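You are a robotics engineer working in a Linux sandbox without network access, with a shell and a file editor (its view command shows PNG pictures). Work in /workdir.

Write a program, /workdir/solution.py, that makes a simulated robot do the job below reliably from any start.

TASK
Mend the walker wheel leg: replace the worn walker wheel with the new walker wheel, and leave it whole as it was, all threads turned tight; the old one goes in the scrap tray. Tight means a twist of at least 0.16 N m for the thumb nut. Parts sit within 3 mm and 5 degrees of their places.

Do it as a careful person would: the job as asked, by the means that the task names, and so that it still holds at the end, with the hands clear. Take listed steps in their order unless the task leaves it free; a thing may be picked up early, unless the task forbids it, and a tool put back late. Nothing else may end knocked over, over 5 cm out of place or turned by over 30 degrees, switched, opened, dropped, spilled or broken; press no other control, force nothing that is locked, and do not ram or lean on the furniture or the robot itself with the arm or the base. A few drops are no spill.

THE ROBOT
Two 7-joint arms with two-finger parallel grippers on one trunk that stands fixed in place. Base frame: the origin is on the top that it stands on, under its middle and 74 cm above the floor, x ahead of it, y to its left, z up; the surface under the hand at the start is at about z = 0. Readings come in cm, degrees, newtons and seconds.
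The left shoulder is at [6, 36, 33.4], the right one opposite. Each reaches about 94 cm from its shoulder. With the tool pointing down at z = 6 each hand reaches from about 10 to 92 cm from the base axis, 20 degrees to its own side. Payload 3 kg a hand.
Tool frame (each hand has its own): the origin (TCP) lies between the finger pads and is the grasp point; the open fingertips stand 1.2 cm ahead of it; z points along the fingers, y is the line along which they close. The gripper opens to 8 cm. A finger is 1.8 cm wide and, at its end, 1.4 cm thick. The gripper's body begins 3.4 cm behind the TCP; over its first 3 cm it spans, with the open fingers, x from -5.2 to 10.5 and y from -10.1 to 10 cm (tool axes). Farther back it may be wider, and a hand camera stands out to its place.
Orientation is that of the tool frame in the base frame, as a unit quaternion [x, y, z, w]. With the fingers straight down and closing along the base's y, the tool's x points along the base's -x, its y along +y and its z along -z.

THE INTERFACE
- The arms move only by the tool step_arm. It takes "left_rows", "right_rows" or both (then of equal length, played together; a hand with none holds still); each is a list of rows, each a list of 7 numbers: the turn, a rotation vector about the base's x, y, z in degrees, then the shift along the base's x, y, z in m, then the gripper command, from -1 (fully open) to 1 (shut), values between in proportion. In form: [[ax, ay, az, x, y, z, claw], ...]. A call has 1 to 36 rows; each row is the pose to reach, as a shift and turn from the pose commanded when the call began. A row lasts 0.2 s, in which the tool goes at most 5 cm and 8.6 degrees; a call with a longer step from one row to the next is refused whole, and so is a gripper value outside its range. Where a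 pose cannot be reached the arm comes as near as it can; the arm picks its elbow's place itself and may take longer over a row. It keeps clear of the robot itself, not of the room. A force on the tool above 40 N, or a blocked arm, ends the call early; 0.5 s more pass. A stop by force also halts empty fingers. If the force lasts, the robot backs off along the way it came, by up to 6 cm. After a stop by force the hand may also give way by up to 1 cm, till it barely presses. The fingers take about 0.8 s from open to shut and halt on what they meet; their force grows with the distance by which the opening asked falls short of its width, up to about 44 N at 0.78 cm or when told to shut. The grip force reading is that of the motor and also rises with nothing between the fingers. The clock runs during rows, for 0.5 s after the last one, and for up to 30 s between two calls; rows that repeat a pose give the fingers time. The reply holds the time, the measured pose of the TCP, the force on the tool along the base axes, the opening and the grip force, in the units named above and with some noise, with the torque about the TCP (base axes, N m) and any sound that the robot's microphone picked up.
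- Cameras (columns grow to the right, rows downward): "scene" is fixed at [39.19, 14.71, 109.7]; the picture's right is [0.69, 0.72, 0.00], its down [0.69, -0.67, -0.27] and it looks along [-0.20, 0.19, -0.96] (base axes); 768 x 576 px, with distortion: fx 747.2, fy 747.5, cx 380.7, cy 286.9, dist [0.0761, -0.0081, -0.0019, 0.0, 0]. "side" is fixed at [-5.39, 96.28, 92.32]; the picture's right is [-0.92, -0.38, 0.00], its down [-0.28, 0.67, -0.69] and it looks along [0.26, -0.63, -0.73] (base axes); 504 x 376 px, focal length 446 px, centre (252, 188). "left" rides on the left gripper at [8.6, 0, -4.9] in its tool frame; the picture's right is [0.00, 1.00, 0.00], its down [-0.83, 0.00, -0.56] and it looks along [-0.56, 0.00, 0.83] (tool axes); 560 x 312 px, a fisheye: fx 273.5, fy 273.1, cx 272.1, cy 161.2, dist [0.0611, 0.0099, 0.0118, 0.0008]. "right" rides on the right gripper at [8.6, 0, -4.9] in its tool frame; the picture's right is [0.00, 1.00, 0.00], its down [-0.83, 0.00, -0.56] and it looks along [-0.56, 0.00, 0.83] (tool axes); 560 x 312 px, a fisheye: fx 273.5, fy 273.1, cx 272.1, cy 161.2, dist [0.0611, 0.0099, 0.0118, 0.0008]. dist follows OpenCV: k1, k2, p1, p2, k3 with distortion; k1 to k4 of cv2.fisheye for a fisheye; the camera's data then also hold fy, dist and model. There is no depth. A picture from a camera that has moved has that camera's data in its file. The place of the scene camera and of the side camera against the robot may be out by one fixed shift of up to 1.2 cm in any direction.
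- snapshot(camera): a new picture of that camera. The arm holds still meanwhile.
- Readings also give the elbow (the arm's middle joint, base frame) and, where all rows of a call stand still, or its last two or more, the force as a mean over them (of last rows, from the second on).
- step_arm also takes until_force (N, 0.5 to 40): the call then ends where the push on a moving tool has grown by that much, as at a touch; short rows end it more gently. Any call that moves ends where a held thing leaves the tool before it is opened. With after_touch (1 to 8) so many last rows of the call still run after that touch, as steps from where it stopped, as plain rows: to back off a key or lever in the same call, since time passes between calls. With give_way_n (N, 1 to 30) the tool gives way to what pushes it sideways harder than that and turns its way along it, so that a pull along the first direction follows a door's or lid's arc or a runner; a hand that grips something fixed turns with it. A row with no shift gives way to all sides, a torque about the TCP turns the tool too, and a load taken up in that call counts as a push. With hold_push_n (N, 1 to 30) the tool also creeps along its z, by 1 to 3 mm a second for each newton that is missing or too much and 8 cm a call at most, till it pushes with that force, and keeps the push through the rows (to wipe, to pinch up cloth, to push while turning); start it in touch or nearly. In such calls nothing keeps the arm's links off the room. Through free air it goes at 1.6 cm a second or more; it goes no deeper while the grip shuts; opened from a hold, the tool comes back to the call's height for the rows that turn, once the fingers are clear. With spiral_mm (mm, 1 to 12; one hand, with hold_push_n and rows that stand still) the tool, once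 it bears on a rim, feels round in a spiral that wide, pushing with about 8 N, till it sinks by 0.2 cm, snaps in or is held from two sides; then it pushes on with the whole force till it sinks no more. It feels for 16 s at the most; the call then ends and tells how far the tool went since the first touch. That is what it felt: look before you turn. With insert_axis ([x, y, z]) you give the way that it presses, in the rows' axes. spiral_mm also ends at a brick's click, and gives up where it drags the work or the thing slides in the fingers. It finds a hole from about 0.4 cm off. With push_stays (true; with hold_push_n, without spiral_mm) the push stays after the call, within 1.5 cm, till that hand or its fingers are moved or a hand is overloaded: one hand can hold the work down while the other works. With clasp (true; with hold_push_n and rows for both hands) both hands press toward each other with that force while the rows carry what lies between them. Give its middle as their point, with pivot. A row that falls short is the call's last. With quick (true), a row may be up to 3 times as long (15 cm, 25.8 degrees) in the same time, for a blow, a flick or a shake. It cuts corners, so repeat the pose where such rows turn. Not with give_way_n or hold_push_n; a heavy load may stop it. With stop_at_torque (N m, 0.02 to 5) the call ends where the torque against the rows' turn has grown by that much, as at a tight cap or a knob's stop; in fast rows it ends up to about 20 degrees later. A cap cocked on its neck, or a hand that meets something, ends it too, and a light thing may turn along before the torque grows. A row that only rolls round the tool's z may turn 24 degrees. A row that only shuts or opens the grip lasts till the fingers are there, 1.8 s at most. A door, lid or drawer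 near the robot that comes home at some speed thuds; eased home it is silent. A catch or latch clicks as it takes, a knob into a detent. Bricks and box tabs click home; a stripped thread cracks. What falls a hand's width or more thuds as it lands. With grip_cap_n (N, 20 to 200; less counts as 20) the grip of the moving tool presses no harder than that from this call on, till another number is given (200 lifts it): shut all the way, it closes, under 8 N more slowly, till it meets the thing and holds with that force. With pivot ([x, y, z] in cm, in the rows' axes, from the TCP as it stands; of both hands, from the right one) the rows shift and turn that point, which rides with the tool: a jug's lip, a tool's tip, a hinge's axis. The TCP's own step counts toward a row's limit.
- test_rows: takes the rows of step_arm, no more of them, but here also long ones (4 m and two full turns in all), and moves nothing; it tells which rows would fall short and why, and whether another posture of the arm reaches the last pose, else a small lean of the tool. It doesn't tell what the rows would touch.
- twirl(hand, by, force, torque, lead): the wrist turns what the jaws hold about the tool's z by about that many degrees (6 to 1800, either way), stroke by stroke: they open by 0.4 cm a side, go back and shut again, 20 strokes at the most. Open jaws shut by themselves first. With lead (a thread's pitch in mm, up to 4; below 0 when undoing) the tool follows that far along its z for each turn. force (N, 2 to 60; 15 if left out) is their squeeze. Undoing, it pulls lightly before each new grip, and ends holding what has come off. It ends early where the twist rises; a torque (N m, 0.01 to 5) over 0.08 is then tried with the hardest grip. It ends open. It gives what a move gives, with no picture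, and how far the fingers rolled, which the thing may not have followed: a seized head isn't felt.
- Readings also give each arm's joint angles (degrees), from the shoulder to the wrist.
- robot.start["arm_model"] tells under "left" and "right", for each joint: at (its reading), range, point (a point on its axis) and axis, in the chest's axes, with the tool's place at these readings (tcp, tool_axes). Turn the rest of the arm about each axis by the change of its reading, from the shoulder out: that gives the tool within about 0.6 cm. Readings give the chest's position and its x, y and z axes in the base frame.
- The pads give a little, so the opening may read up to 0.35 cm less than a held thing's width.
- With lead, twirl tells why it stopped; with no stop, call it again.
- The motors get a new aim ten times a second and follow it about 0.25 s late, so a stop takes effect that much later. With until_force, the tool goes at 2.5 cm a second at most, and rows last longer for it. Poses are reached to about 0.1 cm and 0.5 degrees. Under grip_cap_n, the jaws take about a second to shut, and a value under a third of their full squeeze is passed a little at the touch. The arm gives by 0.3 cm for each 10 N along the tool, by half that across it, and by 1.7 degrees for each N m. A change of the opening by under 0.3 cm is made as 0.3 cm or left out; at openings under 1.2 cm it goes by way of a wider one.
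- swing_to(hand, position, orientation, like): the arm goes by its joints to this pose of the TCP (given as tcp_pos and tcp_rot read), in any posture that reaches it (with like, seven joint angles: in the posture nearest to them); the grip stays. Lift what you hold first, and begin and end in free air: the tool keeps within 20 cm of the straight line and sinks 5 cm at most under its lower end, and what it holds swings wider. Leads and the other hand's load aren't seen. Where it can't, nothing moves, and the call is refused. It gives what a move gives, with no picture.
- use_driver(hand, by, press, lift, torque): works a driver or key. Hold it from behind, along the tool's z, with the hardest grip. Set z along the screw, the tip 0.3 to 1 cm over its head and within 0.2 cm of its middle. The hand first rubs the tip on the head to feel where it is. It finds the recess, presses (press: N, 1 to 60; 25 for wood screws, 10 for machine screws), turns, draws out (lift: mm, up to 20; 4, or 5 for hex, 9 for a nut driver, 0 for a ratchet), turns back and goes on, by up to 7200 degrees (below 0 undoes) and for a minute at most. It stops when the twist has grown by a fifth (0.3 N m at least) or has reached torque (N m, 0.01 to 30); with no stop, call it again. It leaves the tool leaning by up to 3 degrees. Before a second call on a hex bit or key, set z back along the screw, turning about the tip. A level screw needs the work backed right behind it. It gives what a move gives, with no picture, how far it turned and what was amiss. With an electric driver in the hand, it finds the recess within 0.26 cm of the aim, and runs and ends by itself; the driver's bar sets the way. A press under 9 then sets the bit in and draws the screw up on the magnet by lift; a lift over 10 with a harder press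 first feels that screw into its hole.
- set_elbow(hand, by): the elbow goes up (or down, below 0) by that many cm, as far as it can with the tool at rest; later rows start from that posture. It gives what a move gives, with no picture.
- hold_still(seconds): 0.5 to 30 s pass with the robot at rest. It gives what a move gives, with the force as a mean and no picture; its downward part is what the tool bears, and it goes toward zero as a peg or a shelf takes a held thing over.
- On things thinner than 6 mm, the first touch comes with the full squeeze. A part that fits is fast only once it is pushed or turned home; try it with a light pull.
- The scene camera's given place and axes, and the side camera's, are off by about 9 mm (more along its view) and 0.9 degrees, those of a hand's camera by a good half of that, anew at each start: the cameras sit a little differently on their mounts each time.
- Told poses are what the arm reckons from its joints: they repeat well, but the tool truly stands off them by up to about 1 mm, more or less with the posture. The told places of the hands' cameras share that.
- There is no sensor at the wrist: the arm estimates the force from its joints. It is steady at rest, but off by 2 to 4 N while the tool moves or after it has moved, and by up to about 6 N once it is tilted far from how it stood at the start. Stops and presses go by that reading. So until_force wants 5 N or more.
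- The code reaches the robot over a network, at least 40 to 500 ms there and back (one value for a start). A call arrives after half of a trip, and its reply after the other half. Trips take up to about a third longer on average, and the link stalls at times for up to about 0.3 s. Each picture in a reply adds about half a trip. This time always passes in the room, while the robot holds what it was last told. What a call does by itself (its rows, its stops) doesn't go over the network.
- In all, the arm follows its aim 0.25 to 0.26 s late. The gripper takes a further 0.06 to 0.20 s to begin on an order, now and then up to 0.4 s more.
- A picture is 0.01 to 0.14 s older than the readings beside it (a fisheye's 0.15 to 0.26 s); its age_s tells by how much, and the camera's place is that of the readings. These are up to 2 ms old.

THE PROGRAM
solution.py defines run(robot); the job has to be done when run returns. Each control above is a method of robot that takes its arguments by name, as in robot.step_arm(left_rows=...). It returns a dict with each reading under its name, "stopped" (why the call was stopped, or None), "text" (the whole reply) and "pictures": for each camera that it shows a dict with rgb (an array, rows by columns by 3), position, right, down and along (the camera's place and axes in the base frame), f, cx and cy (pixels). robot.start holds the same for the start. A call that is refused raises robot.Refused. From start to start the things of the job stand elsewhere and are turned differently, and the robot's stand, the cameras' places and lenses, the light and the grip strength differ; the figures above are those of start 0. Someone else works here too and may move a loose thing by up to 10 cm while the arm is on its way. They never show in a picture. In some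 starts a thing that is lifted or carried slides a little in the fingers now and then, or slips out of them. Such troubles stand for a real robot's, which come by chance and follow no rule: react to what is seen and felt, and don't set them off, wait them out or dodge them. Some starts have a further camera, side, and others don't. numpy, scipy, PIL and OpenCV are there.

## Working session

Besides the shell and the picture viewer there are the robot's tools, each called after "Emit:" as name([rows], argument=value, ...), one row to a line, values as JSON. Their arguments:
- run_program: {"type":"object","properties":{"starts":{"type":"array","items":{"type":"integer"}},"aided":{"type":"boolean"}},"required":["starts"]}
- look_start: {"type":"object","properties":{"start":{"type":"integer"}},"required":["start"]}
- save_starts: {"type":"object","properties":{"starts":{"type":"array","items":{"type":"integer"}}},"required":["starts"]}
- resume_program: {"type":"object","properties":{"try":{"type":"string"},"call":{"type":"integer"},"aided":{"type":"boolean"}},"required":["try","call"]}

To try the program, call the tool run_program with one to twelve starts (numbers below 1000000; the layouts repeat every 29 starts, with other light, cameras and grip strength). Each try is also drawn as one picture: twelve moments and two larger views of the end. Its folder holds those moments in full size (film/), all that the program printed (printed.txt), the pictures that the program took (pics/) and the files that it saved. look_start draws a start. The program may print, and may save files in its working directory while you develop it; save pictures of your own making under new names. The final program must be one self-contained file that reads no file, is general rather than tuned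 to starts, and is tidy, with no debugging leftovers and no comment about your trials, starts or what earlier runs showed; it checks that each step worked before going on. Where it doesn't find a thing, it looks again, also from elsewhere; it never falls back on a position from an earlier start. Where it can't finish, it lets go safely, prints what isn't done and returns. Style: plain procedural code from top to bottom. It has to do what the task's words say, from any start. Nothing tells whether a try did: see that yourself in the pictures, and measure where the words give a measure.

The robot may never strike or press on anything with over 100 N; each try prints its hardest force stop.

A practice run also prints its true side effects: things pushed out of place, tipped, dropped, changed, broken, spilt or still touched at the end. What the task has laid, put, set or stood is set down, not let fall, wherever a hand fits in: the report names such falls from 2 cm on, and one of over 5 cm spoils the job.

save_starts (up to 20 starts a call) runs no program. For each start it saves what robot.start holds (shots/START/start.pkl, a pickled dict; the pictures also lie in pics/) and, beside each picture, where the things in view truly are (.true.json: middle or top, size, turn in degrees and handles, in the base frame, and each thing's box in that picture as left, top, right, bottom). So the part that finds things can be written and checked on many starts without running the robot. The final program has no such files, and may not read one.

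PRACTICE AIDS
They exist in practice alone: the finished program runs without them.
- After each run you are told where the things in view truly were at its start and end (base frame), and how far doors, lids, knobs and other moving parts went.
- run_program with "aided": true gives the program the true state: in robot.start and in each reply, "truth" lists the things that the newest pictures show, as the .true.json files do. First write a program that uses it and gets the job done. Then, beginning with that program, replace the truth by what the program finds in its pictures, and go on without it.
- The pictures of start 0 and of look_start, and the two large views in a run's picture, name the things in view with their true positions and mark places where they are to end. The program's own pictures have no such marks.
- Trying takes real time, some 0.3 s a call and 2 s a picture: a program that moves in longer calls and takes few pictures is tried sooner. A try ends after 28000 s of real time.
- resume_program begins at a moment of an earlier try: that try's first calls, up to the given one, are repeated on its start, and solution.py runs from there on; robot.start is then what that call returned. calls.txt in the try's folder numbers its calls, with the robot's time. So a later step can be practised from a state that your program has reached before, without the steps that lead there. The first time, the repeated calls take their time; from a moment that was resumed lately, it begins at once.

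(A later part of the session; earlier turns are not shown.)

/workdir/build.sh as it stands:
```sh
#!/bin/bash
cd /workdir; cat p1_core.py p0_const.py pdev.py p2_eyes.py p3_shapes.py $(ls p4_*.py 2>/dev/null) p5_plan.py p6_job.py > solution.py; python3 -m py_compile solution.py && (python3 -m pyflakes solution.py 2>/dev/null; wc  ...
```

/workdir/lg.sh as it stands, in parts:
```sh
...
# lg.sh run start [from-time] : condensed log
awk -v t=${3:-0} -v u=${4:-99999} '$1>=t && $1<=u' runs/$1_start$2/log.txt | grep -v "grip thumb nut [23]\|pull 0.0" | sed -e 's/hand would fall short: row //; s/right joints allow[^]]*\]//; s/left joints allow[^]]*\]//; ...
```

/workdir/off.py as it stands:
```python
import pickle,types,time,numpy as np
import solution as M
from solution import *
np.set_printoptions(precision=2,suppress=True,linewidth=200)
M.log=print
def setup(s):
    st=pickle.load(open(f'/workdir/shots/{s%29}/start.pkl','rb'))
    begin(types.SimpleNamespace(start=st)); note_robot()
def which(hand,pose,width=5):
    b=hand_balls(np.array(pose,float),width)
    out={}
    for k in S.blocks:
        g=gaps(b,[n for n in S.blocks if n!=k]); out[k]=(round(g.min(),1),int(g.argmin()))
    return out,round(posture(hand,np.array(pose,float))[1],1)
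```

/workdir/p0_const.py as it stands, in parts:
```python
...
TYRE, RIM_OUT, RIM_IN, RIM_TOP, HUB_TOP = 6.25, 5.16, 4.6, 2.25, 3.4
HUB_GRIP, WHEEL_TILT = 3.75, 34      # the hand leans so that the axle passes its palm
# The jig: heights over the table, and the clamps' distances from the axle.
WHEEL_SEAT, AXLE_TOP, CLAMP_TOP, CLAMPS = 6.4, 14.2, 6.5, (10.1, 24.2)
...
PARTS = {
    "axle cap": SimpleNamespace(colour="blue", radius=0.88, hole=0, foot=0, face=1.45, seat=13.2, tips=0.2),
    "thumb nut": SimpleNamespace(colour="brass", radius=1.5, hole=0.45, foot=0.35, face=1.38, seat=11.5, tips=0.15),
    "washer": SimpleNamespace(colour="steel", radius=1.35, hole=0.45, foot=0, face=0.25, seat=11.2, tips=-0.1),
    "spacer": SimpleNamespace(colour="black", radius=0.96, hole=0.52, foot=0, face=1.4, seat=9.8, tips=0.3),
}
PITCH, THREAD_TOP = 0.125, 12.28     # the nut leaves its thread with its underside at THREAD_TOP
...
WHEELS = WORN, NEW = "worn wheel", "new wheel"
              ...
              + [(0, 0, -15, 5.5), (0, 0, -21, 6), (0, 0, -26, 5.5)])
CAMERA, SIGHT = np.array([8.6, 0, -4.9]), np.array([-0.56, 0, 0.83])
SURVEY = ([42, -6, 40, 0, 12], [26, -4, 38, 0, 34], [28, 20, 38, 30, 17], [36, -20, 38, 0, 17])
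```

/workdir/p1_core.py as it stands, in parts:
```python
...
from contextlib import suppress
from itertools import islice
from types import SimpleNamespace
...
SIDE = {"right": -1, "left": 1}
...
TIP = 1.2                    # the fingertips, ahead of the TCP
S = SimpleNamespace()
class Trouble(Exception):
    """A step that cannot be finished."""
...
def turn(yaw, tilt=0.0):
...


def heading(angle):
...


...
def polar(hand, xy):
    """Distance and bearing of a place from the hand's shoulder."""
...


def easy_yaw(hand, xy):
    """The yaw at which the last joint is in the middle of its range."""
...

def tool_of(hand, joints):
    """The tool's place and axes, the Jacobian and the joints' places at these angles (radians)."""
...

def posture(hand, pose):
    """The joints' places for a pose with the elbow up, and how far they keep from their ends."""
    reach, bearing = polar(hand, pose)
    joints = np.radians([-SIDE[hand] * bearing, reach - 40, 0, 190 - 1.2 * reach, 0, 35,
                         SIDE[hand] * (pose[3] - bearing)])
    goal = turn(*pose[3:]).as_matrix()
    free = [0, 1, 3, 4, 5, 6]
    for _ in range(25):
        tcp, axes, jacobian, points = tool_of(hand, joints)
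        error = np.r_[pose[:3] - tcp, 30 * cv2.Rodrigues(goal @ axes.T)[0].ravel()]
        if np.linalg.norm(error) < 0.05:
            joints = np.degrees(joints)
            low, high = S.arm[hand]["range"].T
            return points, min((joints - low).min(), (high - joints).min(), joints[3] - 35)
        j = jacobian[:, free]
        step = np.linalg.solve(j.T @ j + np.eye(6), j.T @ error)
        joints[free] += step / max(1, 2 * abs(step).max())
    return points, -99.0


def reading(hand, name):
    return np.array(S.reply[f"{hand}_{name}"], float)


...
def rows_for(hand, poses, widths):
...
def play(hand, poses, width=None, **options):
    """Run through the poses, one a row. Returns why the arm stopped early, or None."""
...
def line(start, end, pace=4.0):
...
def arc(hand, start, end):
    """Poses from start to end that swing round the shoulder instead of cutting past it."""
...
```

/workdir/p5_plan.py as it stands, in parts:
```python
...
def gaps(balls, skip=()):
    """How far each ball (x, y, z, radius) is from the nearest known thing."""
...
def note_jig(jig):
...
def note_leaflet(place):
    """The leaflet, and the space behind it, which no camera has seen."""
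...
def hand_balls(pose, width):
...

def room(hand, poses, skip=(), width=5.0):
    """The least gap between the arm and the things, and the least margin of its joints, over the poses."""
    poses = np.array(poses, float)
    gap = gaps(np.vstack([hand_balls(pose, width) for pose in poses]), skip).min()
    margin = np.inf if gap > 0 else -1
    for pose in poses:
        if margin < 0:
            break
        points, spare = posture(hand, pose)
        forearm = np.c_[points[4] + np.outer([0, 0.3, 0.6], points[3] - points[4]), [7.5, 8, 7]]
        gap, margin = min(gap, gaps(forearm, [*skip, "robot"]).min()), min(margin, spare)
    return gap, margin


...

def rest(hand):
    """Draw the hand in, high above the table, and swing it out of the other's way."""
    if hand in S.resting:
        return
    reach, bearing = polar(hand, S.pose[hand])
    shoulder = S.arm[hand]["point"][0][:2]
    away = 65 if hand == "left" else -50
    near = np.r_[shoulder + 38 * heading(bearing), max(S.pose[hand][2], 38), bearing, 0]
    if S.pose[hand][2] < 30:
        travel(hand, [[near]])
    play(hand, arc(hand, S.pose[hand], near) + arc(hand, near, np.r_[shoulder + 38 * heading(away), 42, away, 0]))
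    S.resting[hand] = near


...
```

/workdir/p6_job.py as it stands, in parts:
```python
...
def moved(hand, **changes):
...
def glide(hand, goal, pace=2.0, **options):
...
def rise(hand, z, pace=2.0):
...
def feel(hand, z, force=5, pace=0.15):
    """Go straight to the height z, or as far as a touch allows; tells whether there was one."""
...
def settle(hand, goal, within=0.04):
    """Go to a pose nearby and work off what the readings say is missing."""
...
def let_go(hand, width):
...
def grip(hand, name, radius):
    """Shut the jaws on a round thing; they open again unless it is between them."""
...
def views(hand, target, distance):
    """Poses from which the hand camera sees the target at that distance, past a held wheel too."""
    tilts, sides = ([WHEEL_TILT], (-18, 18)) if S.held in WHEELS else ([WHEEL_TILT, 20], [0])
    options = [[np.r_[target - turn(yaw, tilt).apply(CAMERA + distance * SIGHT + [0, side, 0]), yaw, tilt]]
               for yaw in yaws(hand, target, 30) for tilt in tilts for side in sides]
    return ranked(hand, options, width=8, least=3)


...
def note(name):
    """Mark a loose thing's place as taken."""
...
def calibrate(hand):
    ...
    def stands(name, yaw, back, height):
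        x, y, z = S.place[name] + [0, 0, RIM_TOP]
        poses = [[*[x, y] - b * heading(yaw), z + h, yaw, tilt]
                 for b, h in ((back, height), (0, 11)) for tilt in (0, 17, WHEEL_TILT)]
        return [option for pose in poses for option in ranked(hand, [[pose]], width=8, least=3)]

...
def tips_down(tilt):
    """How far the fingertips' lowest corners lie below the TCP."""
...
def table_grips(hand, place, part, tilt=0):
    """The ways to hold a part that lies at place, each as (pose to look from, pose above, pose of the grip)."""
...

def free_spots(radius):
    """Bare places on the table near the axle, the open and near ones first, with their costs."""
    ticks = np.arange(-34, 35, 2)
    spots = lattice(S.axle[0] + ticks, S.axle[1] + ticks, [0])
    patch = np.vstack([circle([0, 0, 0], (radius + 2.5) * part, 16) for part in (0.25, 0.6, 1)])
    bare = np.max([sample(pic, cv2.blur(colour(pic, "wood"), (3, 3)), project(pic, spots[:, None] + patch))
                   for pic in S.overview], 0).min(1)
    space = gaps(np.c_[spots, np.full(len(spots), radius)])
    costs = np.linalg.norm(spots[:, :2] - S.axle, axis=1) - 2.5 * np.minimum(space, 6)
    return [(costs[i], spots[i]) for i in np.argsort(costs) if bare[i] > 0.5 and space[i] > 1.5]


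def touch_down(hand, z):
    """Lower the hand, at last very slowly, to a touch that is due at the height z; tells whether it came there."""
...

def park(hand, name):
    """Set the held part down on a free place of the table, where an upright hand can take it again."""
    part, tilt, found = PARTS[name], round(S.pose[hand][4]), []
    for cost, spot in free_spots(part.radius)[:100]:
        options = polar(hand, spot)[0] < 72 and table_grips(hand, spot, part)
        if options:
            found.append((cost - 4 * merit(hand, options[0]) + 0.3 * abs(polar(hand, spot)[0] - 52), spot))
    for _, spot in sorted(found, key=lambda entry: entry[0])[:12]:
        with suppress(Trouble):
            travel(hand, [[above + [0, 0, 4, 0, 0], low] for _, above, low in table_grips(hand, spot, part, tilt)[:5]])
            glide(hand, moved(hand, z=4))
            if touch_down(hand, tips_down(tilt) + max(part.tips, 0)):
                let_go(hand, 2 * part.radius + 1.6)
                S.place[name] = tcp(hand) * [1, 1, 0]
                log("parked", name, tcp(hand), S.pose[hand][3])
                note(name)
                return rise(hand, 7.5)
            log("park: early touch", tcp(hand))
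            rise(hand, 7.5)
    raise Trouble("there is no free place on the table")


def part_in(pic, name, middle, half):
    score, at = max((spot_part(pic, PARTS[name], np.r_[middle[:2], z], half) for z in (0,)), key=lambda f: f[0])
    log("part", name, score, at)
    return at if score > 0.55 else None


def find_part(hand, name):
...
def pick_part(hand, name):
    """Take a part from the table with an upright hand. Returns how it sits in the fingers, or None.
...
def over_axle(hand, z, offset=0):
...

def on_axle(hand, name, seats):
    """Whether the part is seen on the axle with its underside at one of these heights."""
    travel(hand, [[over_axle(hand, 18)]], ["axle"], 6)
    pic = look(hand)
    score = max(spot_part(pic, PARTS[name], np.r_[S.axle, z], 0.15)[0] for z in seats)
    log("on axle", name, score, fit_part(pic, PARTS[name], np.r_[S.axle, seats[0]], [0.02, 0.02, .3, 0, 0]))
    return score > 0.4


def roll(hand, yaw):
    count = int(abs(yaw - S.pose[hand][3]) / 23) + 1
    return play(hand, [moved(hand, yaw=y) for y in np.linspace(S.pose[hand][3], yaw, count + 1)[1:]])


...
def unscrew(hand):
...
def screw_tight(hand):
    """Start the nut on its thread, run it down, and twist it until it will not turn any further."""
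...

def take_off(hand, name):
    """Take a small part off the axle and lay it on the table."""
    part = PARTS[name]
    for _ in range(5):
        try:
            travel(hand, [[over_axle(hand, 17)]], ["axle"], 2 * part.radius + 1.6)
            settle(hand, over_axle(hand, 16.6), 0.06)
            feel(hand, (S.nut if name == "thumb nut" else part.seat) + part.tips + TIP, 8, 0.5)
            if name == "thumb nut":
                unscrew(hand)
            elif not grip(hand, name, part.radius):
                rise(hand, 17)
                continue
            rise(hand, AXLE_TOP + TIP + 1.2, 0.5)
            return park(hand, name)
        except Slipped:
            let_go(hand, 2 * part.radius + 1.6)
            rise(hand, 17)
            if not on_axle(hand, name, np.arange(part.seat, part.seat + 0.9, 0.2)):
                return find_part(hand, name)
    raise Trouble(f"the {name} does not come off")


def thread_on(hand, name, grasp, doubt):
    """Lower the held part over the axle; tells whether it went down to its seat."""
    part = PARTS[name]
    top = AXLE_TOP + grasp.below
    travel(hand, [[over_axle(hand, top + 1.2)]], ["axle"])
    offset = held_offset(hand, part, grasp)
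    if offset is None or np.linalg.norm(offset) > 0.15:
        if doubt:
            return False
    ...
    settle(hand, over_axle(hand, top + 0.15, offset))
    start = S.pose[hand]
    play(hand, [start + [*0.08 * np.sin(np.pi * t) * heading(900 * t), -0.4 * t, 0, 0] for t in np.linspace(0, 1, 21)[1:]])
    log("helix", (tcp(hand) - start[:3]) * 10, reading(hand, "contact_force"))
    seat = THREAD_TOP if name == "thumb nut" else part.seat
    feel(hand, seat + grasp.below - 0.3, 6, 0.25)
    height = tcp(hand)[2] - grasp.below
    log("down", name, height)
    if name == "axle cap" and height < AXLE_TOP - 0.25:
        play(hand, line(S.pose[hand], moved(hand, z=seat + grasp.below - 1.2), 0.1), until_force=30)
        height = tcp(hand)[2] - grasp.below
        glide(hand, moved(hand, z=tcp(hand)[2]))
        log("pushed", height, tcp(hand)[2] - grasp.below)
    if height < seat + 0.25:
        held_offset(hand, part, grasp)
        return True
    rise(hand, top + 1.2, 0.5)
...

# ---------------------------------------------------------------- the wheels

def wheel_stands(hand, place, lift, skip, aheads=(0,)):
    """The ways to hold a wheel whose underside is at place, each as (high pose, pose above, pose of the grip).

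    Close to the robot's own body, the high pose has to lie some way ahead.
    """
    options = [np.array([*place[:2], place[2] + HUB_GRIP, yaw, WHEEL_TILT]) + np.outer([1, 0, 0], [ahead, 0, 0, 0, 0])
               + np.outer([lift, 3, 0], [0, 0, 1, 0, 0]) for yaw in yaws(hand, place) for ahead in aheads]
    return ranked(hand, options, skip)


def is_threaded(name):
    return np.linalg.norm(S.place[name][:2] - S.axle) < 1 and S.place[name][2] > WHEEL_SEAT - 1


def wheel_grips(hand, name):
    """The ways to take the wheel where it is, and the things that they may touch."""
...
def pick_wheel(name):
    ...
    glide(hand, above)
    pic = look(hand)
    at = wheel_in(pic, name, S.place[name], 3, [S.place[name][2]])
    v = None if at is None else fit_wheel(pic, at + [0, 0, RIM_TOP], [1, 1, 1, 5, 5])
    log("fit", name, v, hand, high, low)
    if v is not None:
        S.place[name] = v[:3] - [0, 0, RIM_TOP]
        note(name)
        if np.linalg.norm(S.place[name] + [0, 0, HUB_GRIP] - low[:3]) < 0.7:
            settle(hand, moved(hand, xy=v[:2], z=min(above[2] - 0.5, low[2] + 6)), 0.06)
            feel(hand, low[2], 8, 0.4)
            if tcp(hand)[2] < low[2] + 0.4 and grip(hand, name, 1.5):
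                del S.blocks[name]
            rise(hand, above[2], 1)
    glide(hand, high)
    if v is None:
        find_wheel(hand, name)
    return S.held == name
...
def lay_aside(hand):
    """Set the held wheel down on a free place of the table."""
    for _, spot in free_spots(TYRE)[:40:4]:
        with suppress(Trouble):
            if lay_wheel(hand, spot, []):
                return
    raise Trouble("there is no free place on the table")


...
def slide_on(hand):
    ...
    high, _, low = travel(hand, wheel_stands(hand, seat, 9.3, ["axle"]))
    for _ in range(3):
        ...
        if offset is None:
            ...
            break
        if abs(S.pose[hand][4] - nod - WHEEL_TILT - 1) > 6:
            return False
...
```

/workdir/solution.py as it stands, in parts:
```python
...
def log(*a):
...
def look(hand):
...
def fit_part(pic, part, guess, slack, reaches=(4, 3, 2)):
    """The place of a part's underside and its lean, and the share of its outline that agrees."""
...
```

```bash
cd /workdir && python3 - <<'E'
s=open('p1_core.py').read()
a=s.index('def posture('); b=s.index('def reading(')
s=s[:a]+'''def posture(hand, pose, wrist=35):
    """The joints' places for a pose with the elbow up, and how far they keep from their ends."""
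    reach, bearing = polar(hand, pose)
    joints = np.radians([-SIDE[hand] * bearing, reach - 40, 0, 190 - 1.2 * reach, 0, wrist,
                         SIDE[hand] * (pose[3] - bearing)])
    goal, margin = turn(*pose[3:]).as_matrix(), -99.0
    free = [0, 1, 3, 4, 5, 6]
    for _ in range(25):
        tcp, axes, jacobian, points = tool_of(hand, joints)
        error = np.r_[pose[:3] - tcp, 30 * cv2.Rodrigues(goal @ axes.T)[0].ravel()]
        if np.linalg.norm(error) < 0.2:
            joints = np.degrees(joints)
            low, high = S.arm[hand]["range"].T
            margin = min((joints - low).min(), (high - joints).min(), joints[3] - 35)
            break
        j = jacobian[:, free]
        step = np.linalg.solve(j.T @ j + np.eye(6), j.T @ error)
        joints[free] += step / max(1, 2 * abs(step).max())
    if margin < 0 and wrist > 0 and pose[4] > 0:
        return max((points, margin), posture(hand, pose, -30), key=lambda found: found[1])
    return points, margin


'''+s[b:]
open('p1_core.py','w').write(s)

s=open('p5_plan.py').read()
a=s.index('def room('); b=s.index('def rest(hand)')
s=s[:a]+'''def hand_gap(poses, skip, width):
    return gaps(np.vstack([hand_balls(pose, width) for pose in poses]), skip).min()


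def room(hand, poses, skip=(), width=5.0):
    """The least gap between the arm and the things, and the least margin of its joints, over the poses."""
    gap, margin = hand_gap(poses, skip, width), np.inf
    for pose in poses:
        points, spare = posture(hand, pose)
        forearm = np.c_[points[4] + np.outer([0, 0.3, 0.6], points[3] - points[4]), [7.5, 8, 7]]
        gap, margin = min(gap, gaps(forearm, [*skip, "robot"]).min()), min(margin, spare)
        if margin < LEAST_MARGIN:
            break
    return gap, margin


def yaws(hand, xy, step=10):
    return easy_yaw(hand, xy) + np.arange(-150, 151, step)


def merit(hand, poses, skip=(), width=5.0):
    """How roomy and easy the poses are for the arm; zero if it cannot take them."""
    if hand_gap(poses, skip, width) < LEAST_GAP:
        return 0
    gap, margin = room(hand, poses, skip, width)
    if gap < LEAST_GAP or margin < LEAST_MARGIN:
        return 0
    return 2 + min(gap, 4) + min(margin, 25) / 10 - np.linalg.norm(poses[0] - S.pose[hand]) / 300


def ranked(hand, options, skip=(), width=5.0, least=0):
    """Those options (lists of poses) that the arm can take, the best first."""
    options = [np.array(poses, float) for poses in options]
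    merits = np.array([merit(hand, poses, skip, width) for poses in options])
    return [options[i] for i in np.argsort(-merits) if merits[i] > least]


def ways(hand, start, goal):
    """Paths between two poses, the short ones first: up, round the shoulder, perhaps by a place to turn at, and down."""
    lowest = max(start[2], goal[2])
    shoulder, bearing = S.arm[hand]["point"][0][:2], (polar(hand, start)[1] + polar(hand, goal)[1]) / 2
    places = [shoulder + reach * heading(bearing + side) for reach in (34, 44, 54) for side in (-36, -18, 0, 18, 36)]
    places += [pose[:2] + [ahead, 0] for pose in (start, goal) for ahead in (0, 10)]
    found = []
    for z in lowest + np.array([up for up in (0, 3.5, 7, 11, 16, 22, 30) if up == 0 or lowest + up < 42]):
        first, last = np.r_[start[:2], z, start[3:]], np.r_[goal[:2], z, goal[3:]]
        found.append([first, last])
        for xy in places:
            middle = [np.r_[xy, first[2:]], np.r_[xy, last[2:]]]
            found += [[first, *middle, last], [*middle, last] if start[2] < goal[2] else [first, *middle]]
    found = [np.array([start, *way, goal]) for way in found]
    for stops in sorted(found, key=lambda stops: np.linalg.norm(np.diff(stops[:, :3], axis=0), axis=1).sum() + len(stops)):
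        yield [pose for a, b in zip(stops, stops[1:]) if abs(b - a).max() > 0.01 for pose in arc(hand, a, b)] + [goal]


def routes(hand, goal, skip, width):
    """Paths to the goal: those that keep well clear as they are found, then the clearest of the others."""
    gap, margin = room(hand, [S.pose[hand], goal], skip, width)
    need, spare, narrow = min(2.5, gap - 0.3), min(2, margin - 2), []
    for path in ways(hand, S.pose[hand], goal):
        gap = hand_gap(path, skip, width)
        if gap > need:
            gap, margin = room(hand, path, skip, width)
            if gap > need and margin > spare:
                yield path
                continue
        narrow.append((gap, path))
    for _, path in sorted(narrow, key=lambda entry: -entry[0])[:30]:
        gap, margin = room(hand, path, skip, width)
        if gap > min(LEAST_GAP, need) and margin > LEAST_MARGIN:
            yield path


def objection(hand, path, after=()):
    """Why the robot could not take the path and the poses after it, or None."""
    picks = np.unique(np.linspace(0, len(path) - 1, 36 - len(after)).round().astype(int))
    rows = rows_for(hand, [*(path[i] for i in picks), *after], [S.width[hand]] * 36)
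    try:
        text = S.robot.test_rows(**{f"{hand}_rows": rows})["text"]
    except S.robot.Refused as refusal:
        text = f"the rows fall short: {refusal}"
    if "fall short" in text:
        log("TEST", len(rows), text[text.find("(row"):][:60], "NCP" if "no clear posture" in text else "AP", path[-1])
    return text if "fall short" in text else None


def travel(hand, options, skip=(), width=None):
    """Go to the first pose of the first option that can be reached, and return that option."""
    options = options[:30]
    paths = [routes(hand, poses[0], skip, max(S.width[hand], width or 3)) for poses in options]
    for tries in (2, 10):
        for i, poses in enumerate(options):
            for path in islice(paths[i], tries):
                reason = objection(hand, path, poses[1:])
                if not reason:
                    if play(hand, path, width):
                        raise Trouble(f"the {hand} arm was stopped on its way")
                    return poses
                if "no clear posture" in reason:
                    paths[i] = []
                    break
    raise Trouble(f"the {hand} arm finds no clear way")


'''+s[b:]
open('p5_plan.py','w').write(s)

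s=open('p0_const.py').read()
s=s.replace('''HUB_GRIP, WHEEL_TILT = 3.75, 34      # the hand leans so that the axle passes its palm''','''HUB_GRIP, WHEEL_TILTS = 3.75, (34, 42)   # the hand leans so that the axle passes its palm''')
s=s.replace('''CAMERA, SIGHT''','''LEAST_GAP, LEAST_MARGIN = 0.4, -6
CAMERA, SIGHT''')
open('p0_const.py','w').write(s)

s=open('p6_job.py').read()
s=s.replace('''([WHEEL_TILT], (-18, 18)) if S.held in WHEELS else ([WHEEL_TILT, 20], [0])''','''([S.pose[hand][4]], (-18, 18)) if S.held in WHEELS else ((34, 20), [0])''')
s=s.replace('''for tilt in (0, 17, WHEEL_TILT)]''','''for tilt in (0, 17, 34)]''')
s=s.replace('least=3','least=4')
a=s.index('def park('); b=s.index('def part_in(')
s=s[:a]+'''def park(hand, name):
    """Set the held part down on a free place of the table, where an upright hand can take it again."""
    part, tilt = PARTS[name], round(S.pose[hand][4])
    play_round = [[*1.5 * heading(angle), 0, 0, 0] for angle in (0, 90, 180, 270)]
    spots = free_spots(hand, part.radius)
    for least, spot in product((7, 0), spots[:60]):
        options = table_grips(hand, spot, part)
        if options and merit(hand, options[0]) > least:
            options = table_grips(hand, spot, part, tilt) if tilt else options
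            with suppress(Trouble):
                travel(hand, [[above + [0, 0, 4, 0, 0], *low + play_round] for _, above, low in options[:4]])
                glide(hand, moved(hand, z=4))
                if touch_down(hand, tips_down(tilt) + max(part.tips, 0)):
                    let_go(hand, 2 * part.radius + 1.6)
                    S.place[name] = tcp(hand) * [1, 1, 0]
                    log("parked", name, tcp(hand), S.pose[hand][3])
                    note(name)
                    return rise(hand, 7.5)
                log("park: early touch", tcp(hand))
                rise(hand, 7.5)
    raise Trouble("there is no free place on the table")


'''+s[b:]
s=s.replace('''def free_spots(radius):
    """Bare places on the table near the axle, the open and near ones first, with their costs."""''','''def free_spots(hand, radius):
    """Bare places on the table: the open ones, near the axle and easy for the hand, first."""''')
s=s.replace('''    costs = np.linalg.norm(spots[:, :2] - S.axle, axis=1) - 2.5 * np.minimum(space, 6)
    return [(costs[i], spots[i]) for i in np.argsort(costs) if bare[i] > 0.5 and space[i] > 1.5]''','''    reach = np.linalg.norm(spots - S.arm[hand]["point"][0] * [1, 1, 0], axis=1)
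    costs = np.linalg.norm(spots[:, :2] - S.axle, axis=1) - 2.5 * np.minimum(space, 6) + (reach - 50) ** 2 / 40
    return [spots[i] for i in np.argsort(costs) if bare[i] > 0.5 and space[i] > 1.5 and 28 < reach[i] < 75]''')
s=s.replace('for _, spot in free_spots(TYRE)[:40:4]:','for spot in free_spots(hand, TYRE)[:40:4]:')

a=s.index('def on_axle('); b=s.index('def roll(')
s=s[:a]+'''def grip_on_axle(hand, name, z):
    """Take hold of a part that sits on the axle with its underside at z; tells whether it is there."""
    part = PARTS[name]
    travel(hand, [[over_axle(hand, 17)]], ["axle"], 2 * part.radius + 1.6)
    settle(hand, over_axle(hand, 16.6), 0.06)
    feel(hand, z + part.tips + TIP, 8, 0.5)
    if grip(hand, name, part.radius):
        return True
    rise(hand, 17)
    return False


'''+s[b:]
a=s.index('def take_off('); b=s.index('def thread_on(')
s=s[:a]+'''def take_off(hand, name):
    """Take a small part off the axle and lay it on the table."""
    part, lifted = PARTS[name], False
    for _ in range(6):
        try:
            if grip_on_axle(hand, name, S.nut if name == "thumb nut" else part.seat):
                if name == "thumb nut":
                    unscrew(hand)
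                lifted = True
                rise(hand, AXLE_TOP + TIP + 1.2, 0.5)
                return park(hand, name)
            if lifted:
                return find_part(hand, name)
        except Slipped:
            lifted = True
            let_go(hand, 2 * part.radius + 1.6)
            rise(hand, 17)
    raise Trouble(f"the {name} does not come off")


'''+s[b:]
a=s.index('    if name == "axle cap" and height'); b=s.index('# ---------------------------------------------------------------- the wheels')
s=s[:a]+'''    if height < (AXLE_TOP - 0.25 if name == "axle cap" else seat + 0.3):
        return True
    rise(hand, top + 1.2, 0.5)
    return False


def press_home(hand):
    """Push the held cap down on the axle, and see that it sits there."""
    part = PARTS["axle cap"]
    play(hand, line(S.pose[hand], moved(hand, z=part.seat + part.tips + TIP - 1.2), 0.1), until_force=30)
    glide(hand, moved(hand, z=tcp(hand)[2]))
    let_go(hand, 2 * part.radius + 1.2)
    rise(hand, 18)
    v, agree = fit_part(look(hand), part, np.r_[S.axle, part.seat], [0.05, 0.05, 0.3, 0, 0], (6, 4, 3, 2))
    log("cap", v, agree)
    return agree > 0.4 and v[2] < part.seat + 0.25


def put_on(hand, name):
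    """Take a small part from the table and put it back on the axle."""
    part, tries, on_axle = PARTS[name], 0, False
    for _ in range(20):
        try:
            if on_axle and not grip_on_axle(hand, name, THREAD_TOP if name == "thumb nut" else part.seat):
                find_part(hand, name)
            on_axle = S.held == name
            if not on_axle:
                grasp = pick_part(hand, name)
                if grasp is None:
                    continue
                tries += 1
                if not thread_on(hand, name, grasp, tries % 3):
                    park(hand, name)
                    continue
            on_axle = True
            if name == "thumb nut":
                screw_tight(hand)
            if name != "axle cap":
                let_go(hand, 2 * part.radius + 1.2)
                return rise(hand, 18)
            if press_home(hand):
                return
        except Slipped:
            on_axle = np.linalg.norm(S.place[name][:2] - S.axle) < 2
            let_go(hand, 2 * part.radius + 1.6)
            rise(hand, 18 if on_axle else 7.5)
    raise Trouble(f"the {name} does not go on the axle")


'''+s[b:]
a=s.index('    options = [np.array([*place[:2], place[2] + HUB_GRIP'); b=s.index('def is_threaded')
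s=s[:a]+'''    tilts = [S.pose[hand][4]] if S.held else WHEEL_TILTS
    options = [np.array([*place[:2], place[2] + HUB_GRIP, yaw, tilt]) + [[ahead, 0, lift, 0, 0], [0, 0, 3, 0, 0], [0] * 5]
               for yaw in yaws(hand, place) for tilt in tilts for ahead in aheads]
    return ranked(hand, options, skip)


'''+s[b:]
s=s.replace('''        if np.linalg.norm(S.place[name] + [0, 0, HUB_GRIP] - low[:3]) < 0.7:
''','''        aim = np.r_[v[:2], low[2:]]
        if np.linalg.norm(S.place[name] + [0, 0, HUB_GRIP] - low[:3]) < 0.7 and not objection(hand, [aim]):
''')
s=s.replace('''        if abs(S.pose[hand][4] - nod - WHEEL_TILT - 1) > 6:''','''        if not WHEEL_TILTS[0] - 5 < S.pose[hand][4] - nod < WHEEL_TILTS[1] + 5:''')
open('p6_job.py','w').write(s)
s=open('p1_core.py').read()
s=s.replace('from itertools import islice','from itertools import islice, product')
open('p1_core.py','w').write(s)
E
./build.sh; grep -n WHEEL_TILT solution.py; cat > t12.py <<'E'
from off import *
setup(6); S.axle=np.array([35.95,-5.97]); note_jig([*S.axle,89.9]); note_leaflet(np.array([55.83,4.74,91.93]))
S.place['tray']=np.array([52.27,-27.33,-3.75]); note('tray')
S.held=WORN; S.pose['right']=np.array([35.95,-5.97,19.15,80.08,34])
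t=time.time();o=wheel_stands('right',np.array([52.27,-27.33,.4]),8.5,['tray']);print(time.time()-t)
r=routes('right',o[0][0],(),5)
p=next(r);print(time.time()-t,len(p),room('right',p),np.array(p)[::4]); print(len(list(r)),time.time()-t)
setup(3); S.axle=np.array([31,19]); note_jig([*S.axle,90]); S.place[NEW]=np.array([3.6,17.5,0]); S.hand='right'
t=time.time();print([(round(o[0][3]),o[0][4],round(o[0][0])) for o in wheel_grips('right',NEW)[0]],time.time()-t)
E
python3 t12.py | sed 's/np.float64//g'
```

```text
1401 solution.py
176:HUB_GRIP, WHEEL_TILTS = 3.75, (34, 42)   # the hand leans so that the axle passes its palm
1185:    tilts = [S.pose[hand][4]] if S.held else WHEEL_TILTS
1327:        if not WHEEL_TILTS[0] - 5 < S.pose[hand][4] - nod < WHEEL_TILTS[1] + 5:
0.11101698875427246
0.26459336280822754 27 ((2.7113960758204465), (20.818269522198506)) [[ 35.95  -5.97  22.65  80.08  34.  ]
 [ 36.07 -20.12  22.65  80.08  34.  ]
 [ 36.07 -20.12  22.65  48.96  34.  ]
 [ 36.07 -20.12  22.65  17.85  34.  ]
 [ 36.07 -20.12  22.65 -13.27  34.  ]
 [ 36.07 -20.12  22.65 -44.38  34.  ]
 [ 49.13 -25.2   14.65 -44.38  34.  ]]
63 5.091382265090942
[(208, (34.0), 4), (-12, (42.0), 12), (-12, (34.0), 12), (198, (42.0), 4), (208, (42.0), 4), (198, (34.0), 4), (208, (42.0), 12), (-2, (42.0), 12), (-2, (34.0), 12), (188, (42.0), 4), (188, (34.0), 4), (208, (34.0), 12), (-12, (42.0), 4), (218, (34.0), 12), (218, (34.0), 4), (198, (42.0), 12), (288, (34.0), 12), (178, (42.0), 4), (218, (42.0), 4), (278, (34.0), 12), (288, (34.0), 4), (278, (34.0), 4), (268, (34.0), 12), (268, (34.0), 4)] 0.21682238578796387
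```

Emit:
run_program(starts=[0,3,23,35,60,63,65,68])

```text
start 0: the program ran to its end; ended at 40 s after 27 calls; force stops 0; side effects: none; picture: runs/022_start0/film.png
truly, at the start (base frame, cm): new walker wheel middle [4.1, 16.4, 1.7], turned 166.0 degrees; spacer bush middle [31.0, 39.0, 10.5], turned -90.0 degrees; axle washer middle [31.0, 39.0, 11.3], turned -90.0 degrees; thumb nut middle [31.0, 39.0, 12.2], turned -90.0 degrees; axle cap middle [31.0, 39.0, 14.1], turned -90.0 degrees; worn walker wheel middle [31.0, 39.0, 8.1], turned -90.0 degrees; scrap top [25.8, 19.0, 0.4], turned -177.0 degrees; wheel leaflet middle [53.4, 54.6, 13.3], turned -99.0 degrees; knurled knob middle [36.0, -6.0, 1.0], turned -90.0 degrees
truly, at the end (base frame, cm): new walker wheel middle [4.1, 16.4, 1.7], turned 166.0 degrees; spacer bush middle [31.0, 39.0, 10.5], turned -90.0 degrees; axle washer middle [31.0, 39.0, 11.3], turned -90.0 degrees; thumb nut middle [31.0, 39.0, 12.2], turned -90.0 degrees; axle cap middle [31.0, 39.0, 14.1], turned -90.0 degrees; worn walker wheel middle [31.0, 39.0, 8.1], turned -90.0 degrees; scrap top [25.8, 19.0, 0.4], turned -177.0 degrees; scrap tray middle [25.8, 19.0, 1.8], turned -177.0 degrees; peg board middle [18.5, 55.0, 0.9], turned -90.0 degrees; wheel leaflet middle [53.4, 54.6, 13.3], turned -99.0 degrees
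Stopped: the right arm finds no clear way. Not done: take the axle cap off, take the thumb nut off, take the washer off, take the spacer off, put the worn wheel in the tray, put the new wheel on, put the spacer on, put the washer on, put the thumb nut on, put the axle cap on

start 3: the program ran to its end; ended at 513 s after 876 calls; force stops 0; side effects: none; picture: runs/022_start3/film.png
truly, at the start (base frame, cm): new walker wheel middle [3.6, 17.5, 1.7], turned 146.0 degrees; spacer bush middle [31.0, 19.0, 10.5], turned -90.0 degrees; axle washer middle [31.0, 19.0, 11.3], turned -90.0 degrees; thumb nut middle [31.0, 19.0, 12.2], turned -90.0 degrees; axle cap middle [31.0, 19.0, 14.1], turned -90.0 degrees; worn walker wheel middle [31.0, 19.0, 8.1], turned -90.0 degrees; scrap top [35.1, -1.8, 0.4], turned -107.0 degrees; wheel leaflet middle [53.5, 33.1, 13.3], turned -93.0 degrees; tablet stand middle [73.1, 56.7, 54.5], turned 85.0 degrees; scrap tray middle [35.1, -1.8, 1.8], turned -107.0 degrees; peg board middle [18.5, 35.0, 0.9], turned -90.0 degrees
truly, at the end (base frame, cm): new walker wheel middle [30.9, 19.0, 8.1], turned 89.0 degrees; spacer bush middle [23.0, 5.0, 0.7], turned -61.0 degrees; axle washer middle [15.0, 3.0, 0.1], turned -142.0 degrees; thumb nut middle [15.0, 13.0, 0.7], turned -7.0 degrees; axle cap middle [19.1, 9.0, 0.9], turned 173.0 degrees; worn walker wheel middle [35.0, -1.8, 2.1], turned -86.0 degrees; scrap top [35.1, -1.8, 0.4], turned -107.0 degrees; scrap tray middle [35.1, -1.8, 1.8], turned -107.0 degrees; peg board middle [18.5, 35.0, 0.9], turned -90.0 degrees; window lid middle [28.0, -27.5, 1.2], turned -90.0 degrees; knurled knob middle [36.0, -26.0, 1.0], turned -90.0 degrees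; alarm lens middle [20.0, -29.5, 1.2], turned -90.0 degrees; wheel leaflet middle [53.5, 33.1, 13.3], turned -93.0 degrees
Stopped: the right arm finds no clear way. Not done: put the spacer on, put the washer on, put the thumb nut on, put the axle cap on

start 23: the program ran to its end; ended at 469 s after 321 calls; force stops 1, the hardest at 40 N; side effects: none; picture: runs/022_start23/film.png
truly, at the start (base frame, cm): new walker wheel middle [11.1, -21.2, 1.7], turned -156.0 degrees; spacer bush middle [36.0, -1.0, 10.5], turned -90.0 degrees; axle washer middle [36.0, -1.0, 11.3], turned -90.0 degrees; thumb nut middle [36.0, -1.0, 12.2], turned -90.0 degrees; axle cap middle [36.0, -1.0, 14.1], turned -90.0 degrees; worn walker wheel middle [36.0, -1.0, 8.1], turned -90.0 degrees; scrap top [32.7, -16.6, 0.4], turned -101.0 degrees; wheel leaflet middle [55.4, 13.4, 13.3], turned -89.0 degrees; knurled knob middle [41.0, -46.0, 1.0], turned -90.0 degrees; scrap tray middle [32.7, -16.6, 1.8], turned -101.0 degrees; window lid middle [33.0, -47.5, 1.2], turned -90.0 degrees
truly, at the end (base frame, cm): new walker wheel middle [13.2, -5.9, 1.7], turned 13.0 degrees; spacer bush middle [14.0, 8.9, 0.7], turned 165.0 degrees; axle washer middle [48.0, -23.0, 0.1], turned -17.0 degrees; thumb nut middle [45.5, -0.2, 1.3], turned 85.0 degrees; axle cap middle [54.0, -17.0, 0.9], turned -88.0 degrees; worn walker wheel middle [32.7, -16.7, 2.1], turned -157.0 degrees; scrap top [32.6, -16.8, 0.4], turned -101.0 degrees; scrap tray middle [32.6, -16.8, 1.8], turned -101.0 degrees; peg board middle [23.5, 15.0, 0.9], turned -90.0 degrees; battery hatch middle [25.5, -58.5, 1.1], turned -90.0 degrees; dispenser battery middle [29.0, -68.0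, 0.7], turned -90.0 degrees; dispenser battery middle [24.0, -68.0, 0.7], turned -90.0 degrees; cup wheel middle [41.5, -60.5, 1.5], turned -50.0 degrees; alarm lens middle [25.0, -49.5, 1.2], turned -90.0 degrees; window lid middle [33.0, -47.5, 1.2], turned -90.0 degrees
Stopped: the new wheel does not go on the axle. Not done: put the new wheel on, put the spacer on, put the washer on, put the thumb nut on, put the axle cap on

start 35: the program ran to its end; ended at 697 s after 396 calls; force stops 0; side effects: none; picture: runs/022_start35/film.png
truly, at the start (base frame, cm): new walker wheel middle [8.2, -18.1, 1.7], turned -55.0 degrees; spacer bush middle [36.0, -6.0, 10.5], turned -90.0 degrees; axle washer middle [36.0, -6.0, 11.3], turned -90.0 degrees; thumb nut middle [36.0, -6.0, 12.2], turned -90.0 degrees; axle cap middle [36.0, -6.0, 14.1], turned -90.0 degrees; worn walker wheel middle [36.0, -6.0, 8.1], turned -90.0 degrees; scrap top [52.4, -27.3, 0.4], turned -94.0 degrees; wheel leaflet middle [55.4, 4.5, 13.3], turned -89.0 degrees; scrap tray middle [52.4, -27.3, 1.8], turned -94.0 degrees
truly, at the end (base frame, cm): new walker wheel middle [36.0, -6.0, 8.1], turned -48.0 degrees; spacer bush middle [36.0, -5.9, 10.5], turned -69.0 degrees; axle washer middle [36.0, -6.1, 11.3], turned -103.0 degrees; thumb nut middle [36.0, -6.0, 12.2], turned 141.0 degrees; axle cap middle [36.0, -6.0, 14.1], turned -89.0 degrees; worn walker wheel middle [52.5, -27.2, 2.1], turned 156.0 degrees; scrap top [52.4, -27.3, 0.4], turned -94.0 degrees; wheel leaflet middle [55.4, 4.5, 13.3], turned -89.0 degrees; peg board middle [23.5, 10.0, 0.9], turned -90.0 degrees; scrap tray middle [52.4, -27.3, 1.8], turned -94.0 degrees
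Done.

start 60: the program ran to its end; ended at 581 s after 339 calls; force stops 3, the hardest at 48 N; side effects: none; picture: runs/022_start60/film.png
truly, at the start (base frame, cm): new walker wheel middle [24.0, 8.3, 1.7], turned -161.0 degrees; spacer bush middle [36.0, 14.0, 10.5], turned -90.0 degrees; axle washer middle [36.0, 14.0, 11.3], turned -90.0 degrees; thumb nut middle [36.0, 14.0, 12.2], turned -90.0 degrees; axle cap middle [36.0, 14.0, 14.1], turned -90.0 degrees; worn walker wheel middle [36.0, 14.0, 8.1], turned -90.0 degrees; scrap top [38.2, -12.6, 0.4], turned -109.0 degrees; wheel leaflet middle [56.3, 25.7, 13.3], turned -96.0 degrees; peg board middle [23.5, 30.0, 0.9], turned -90.0 degrees; scrap tray middle [38.2, -12.6, 1.8], turned -109.0 degrees
truly, at the end (base frame, cm): new walker wheel middle [36.0, 14.1, 8.1], turned -161.0 degrees; spacer bush middle [36.0, 14.0, 10.5], turned -91.0 degrees; axle washer middle [36.0, 14.0, 11.3], turned -106.0 degrees; thumb nut middle [36.0, 14.0, 12.2], turned 46.0 degrees; axle cap middle [36.0, 14.0, 14.1], turned -104.0 degrees; worn walker wheel middle [38.1, -12.5, 2.1], turned -93.0 degrees; scrap top [38.3, -12.6, 0.4], turned -109.0 degrees; wheel leaflet middle [56.9, 25.8, 13.3], turned -95.0 degrees; peg board middle [23.5, 30.0, 0.9], turned -90.0 degrees; scrap tray middle [38.3, -12.6, 1.8], turned -109.0 degrees
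Done.

start 63: the program ran to its end; ended at 370 s after 252 calls; force stops 1, the hardest at 40 N; side effects: none; picture: runs/022_start63/film.png
truly, at the start (base frame, cm): new walker wheel middle [20.4, -20.2, 1.7], turned -116.0 degrees; spacer bush middle [36.0, 4.0, 10.5], turned -90.0 degrees; axle washer middle [36.0, 4.0, 11.3], turned -90.0 degrees; thumb nut middle [36.0, 4.0, 12.2], turned -90.0 degrees; axle cap middle [36.0, 4.0, 14.1], turned -90.0 degrees; worn walker wheel middle [36.0, 4.0, 8.1], turned -90.0 degrees; scrap top [45.2, -15.3, 0.4], turned -65.0 degrees; wheel leaflet middle [57.8, 21.7, 13.3], turned -80.0 degrees; scrap tray middle [45.2, -15.3, 1.8], turned -65.0 degrees; tablet computer middle [79.8, 41.6, 57.1], turned 85.0 degrees; peg board middle [23.5, 20.0, 0.9], turned -90.0 degrees
truly, at the end (base frame, cm): new walker wheel middle [20.4, -20.2, 1.7], turned -116.0 degrees; spacer bush middle [26.0, -2.1, 0.7], turned -129.0 degrees; axle washer middle [13.9, 5.9, 0.1], turned -110.0 degrees; thumb nut middle [12.1, 12.0, 0.7], turned 30.0 degrees; axle cap middle [20.0, 0.0, 0.9], turned -149.0 degrees; worn walker wheel middle [45.2, -15.3, 2.1], turned -85.0 degrees; scrap top [45.2, -15.3, 0.4], turned -65.0 degrees; scrap tray middle [45.2, -15.3, 1.8], turned -65.0 degrees; alarm lens middle [25.0, -44.5, 1.2], turned -90.0 degrees; window lid middle [33.0, -42.5, 1.2], turned -90.0 degrees; knurled knob middle [41.0, -41.0, 1.0], turned -90.0 degrees; peg board middle [23.5, 20.0, 0.9], turned -90.0 degrees; battery hatch middle [25.5, -53.5, 1.1], turned -90.0 degrees
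Stopped: the new wheel does not go on the axle. Not done: put the new wheel on, put the spacer on, put the washer on, put the thumb nut on, put the axle cap on

start 65: the program ran to its end; ended at 383 s after 258 calls; force stops 0; side effects: none; picture: runs/022_start65/film.png
truly, at the start (base frame, cm): new walker wheel middle [15.7, -10.7, 1.7], turned -174.0 degrees; spacer bush middle [36.0, 4.0, 10.5], turned -90.0 degrees; axle washer middle [36.0, 4.0, 11.3], turned -90.0 degrees; thumb nut middle [36.0, 4.0, 12.2], turned -90.0 degrees; axle cap middle [36.0, 4.0, 14.1], turned -90.0 degrees; worn walker wheel middle [36.0, 4.0, 8.1], turned -90.0 degrees; scrap top [40.8, -18.0, 0.4], turned -75.0 degrees; wheel leaflet middle [61.3, 26.5, 13.3], turned -91.0 degrees; knurled knob middle [41.0, -41.0, 1.0], turned -90.0 degrees; peg board middle [23.5, 20.0, 0.9], turned -90.0 degrees; scrap tray middle [40.8, -18.0, 1.8], turned -75.0 degrees
truly, at the end (base frame, cm): new walker wheel middle [15.7, -10.7, 1.7], turned -174.0 degrees; spacer bush middle [47.9, 0.0, 0.7], turned -17.0 degrees; axle washer middle [55.9, -14.1, 0.1], turned -15.0 degrees; thumb nut middle [12.0, 12.0, 0.7], turned -61.0 degrees; axle cap middle [53.9, -6.1, 0.9], turned 24.0 degrees; worn walker wheel middle [40.8, -18.0, 2.1], turned -86.0 degrees; scrap top [40.8, -18.0, 0.4], turned -75.0 degrees; scrap tray middle [40.8, -18.0, 1.8], turned -75.0 degrees; peg board middle [23.5, 20.0, 0.9], turned -90.0 degrees; alarm lens middle [25.0, -44.5, 1.2], turned -90.0 degrees; window lid middle [33.0, -42.5, 1.2], turned -90.0 degrees
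Stopped: the new wheel does not go on the axle. Not done: put the new wheel on, put the spacer on, put the washer on, put the thumb nut on, put the axle cap on

start 68: the program ran to its end; ended at 717 s after 396 calls; force stops 0; side effects: none; picture: runs/022_start68/film.png
truly, at the start (base frame, cm): new walker wheel middle [18.9, -8.2, 1.7], turned 137.0 degrees; spacer bush middle [36.0, 4.0, 10.5], turned -90.0 degrees; axle washer middle [36.0, 4.0, 11.3], turned -90.0 degrees; thumb nut middle [36.0, 4.0, 12.2], turned -90.0 degrees; axle cap middle [36.0, 4.0, 14.1], turned -90.0 degrees; worn walker wheel middle [36.0, 4.0, 8.1], turned -90.0 degrees; scrap top [46.3, -19.8, 0.4], turned -73.0 degrees; wheel leaflet middle [56.8, 13.8, 13.3], turned -89.0 degrees; tablet stand middle [78.1, 41.7, 54.5], turned 85.0 degrees; scrap tray middle [46.3, -19.8, 1.8], turned -73.0 degrees; knurled knob middle [41.0, -41.0, 1.0], turned -90.0 degrees
truly, at the end (base frame, cm): new walker wheel middle [36.0, 4.0, 8.1], turned 136.0 degrees; spacer bush middle [36.0, 3.9, 10.5], turned -93.0 degrees; axle washer middle [36.0, 4.1, 11.3], turned -120.0 degrees; thumb nut middle [36.0, 4.0, 12.2], turned -11.0 degrees; axle cap middle [36.0, 4.0, 14.1], turned -92.0 degrees; worn walker wheel middle [46.3, -19.8, 2.1], turned -1.0 degrees; scrap top [46.3, -19.8, 0.4], turned -73.0 degrees; wheel leaflet middle [56.8, 13.8, 13.3], turned -89.0 degrees; peg board middle [23.5, 20.0, 0.9], turned -90.0 degrees; scrap tray middle [46.3, -19.8, 1.8], turned -73.0 degrees
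Done.
```

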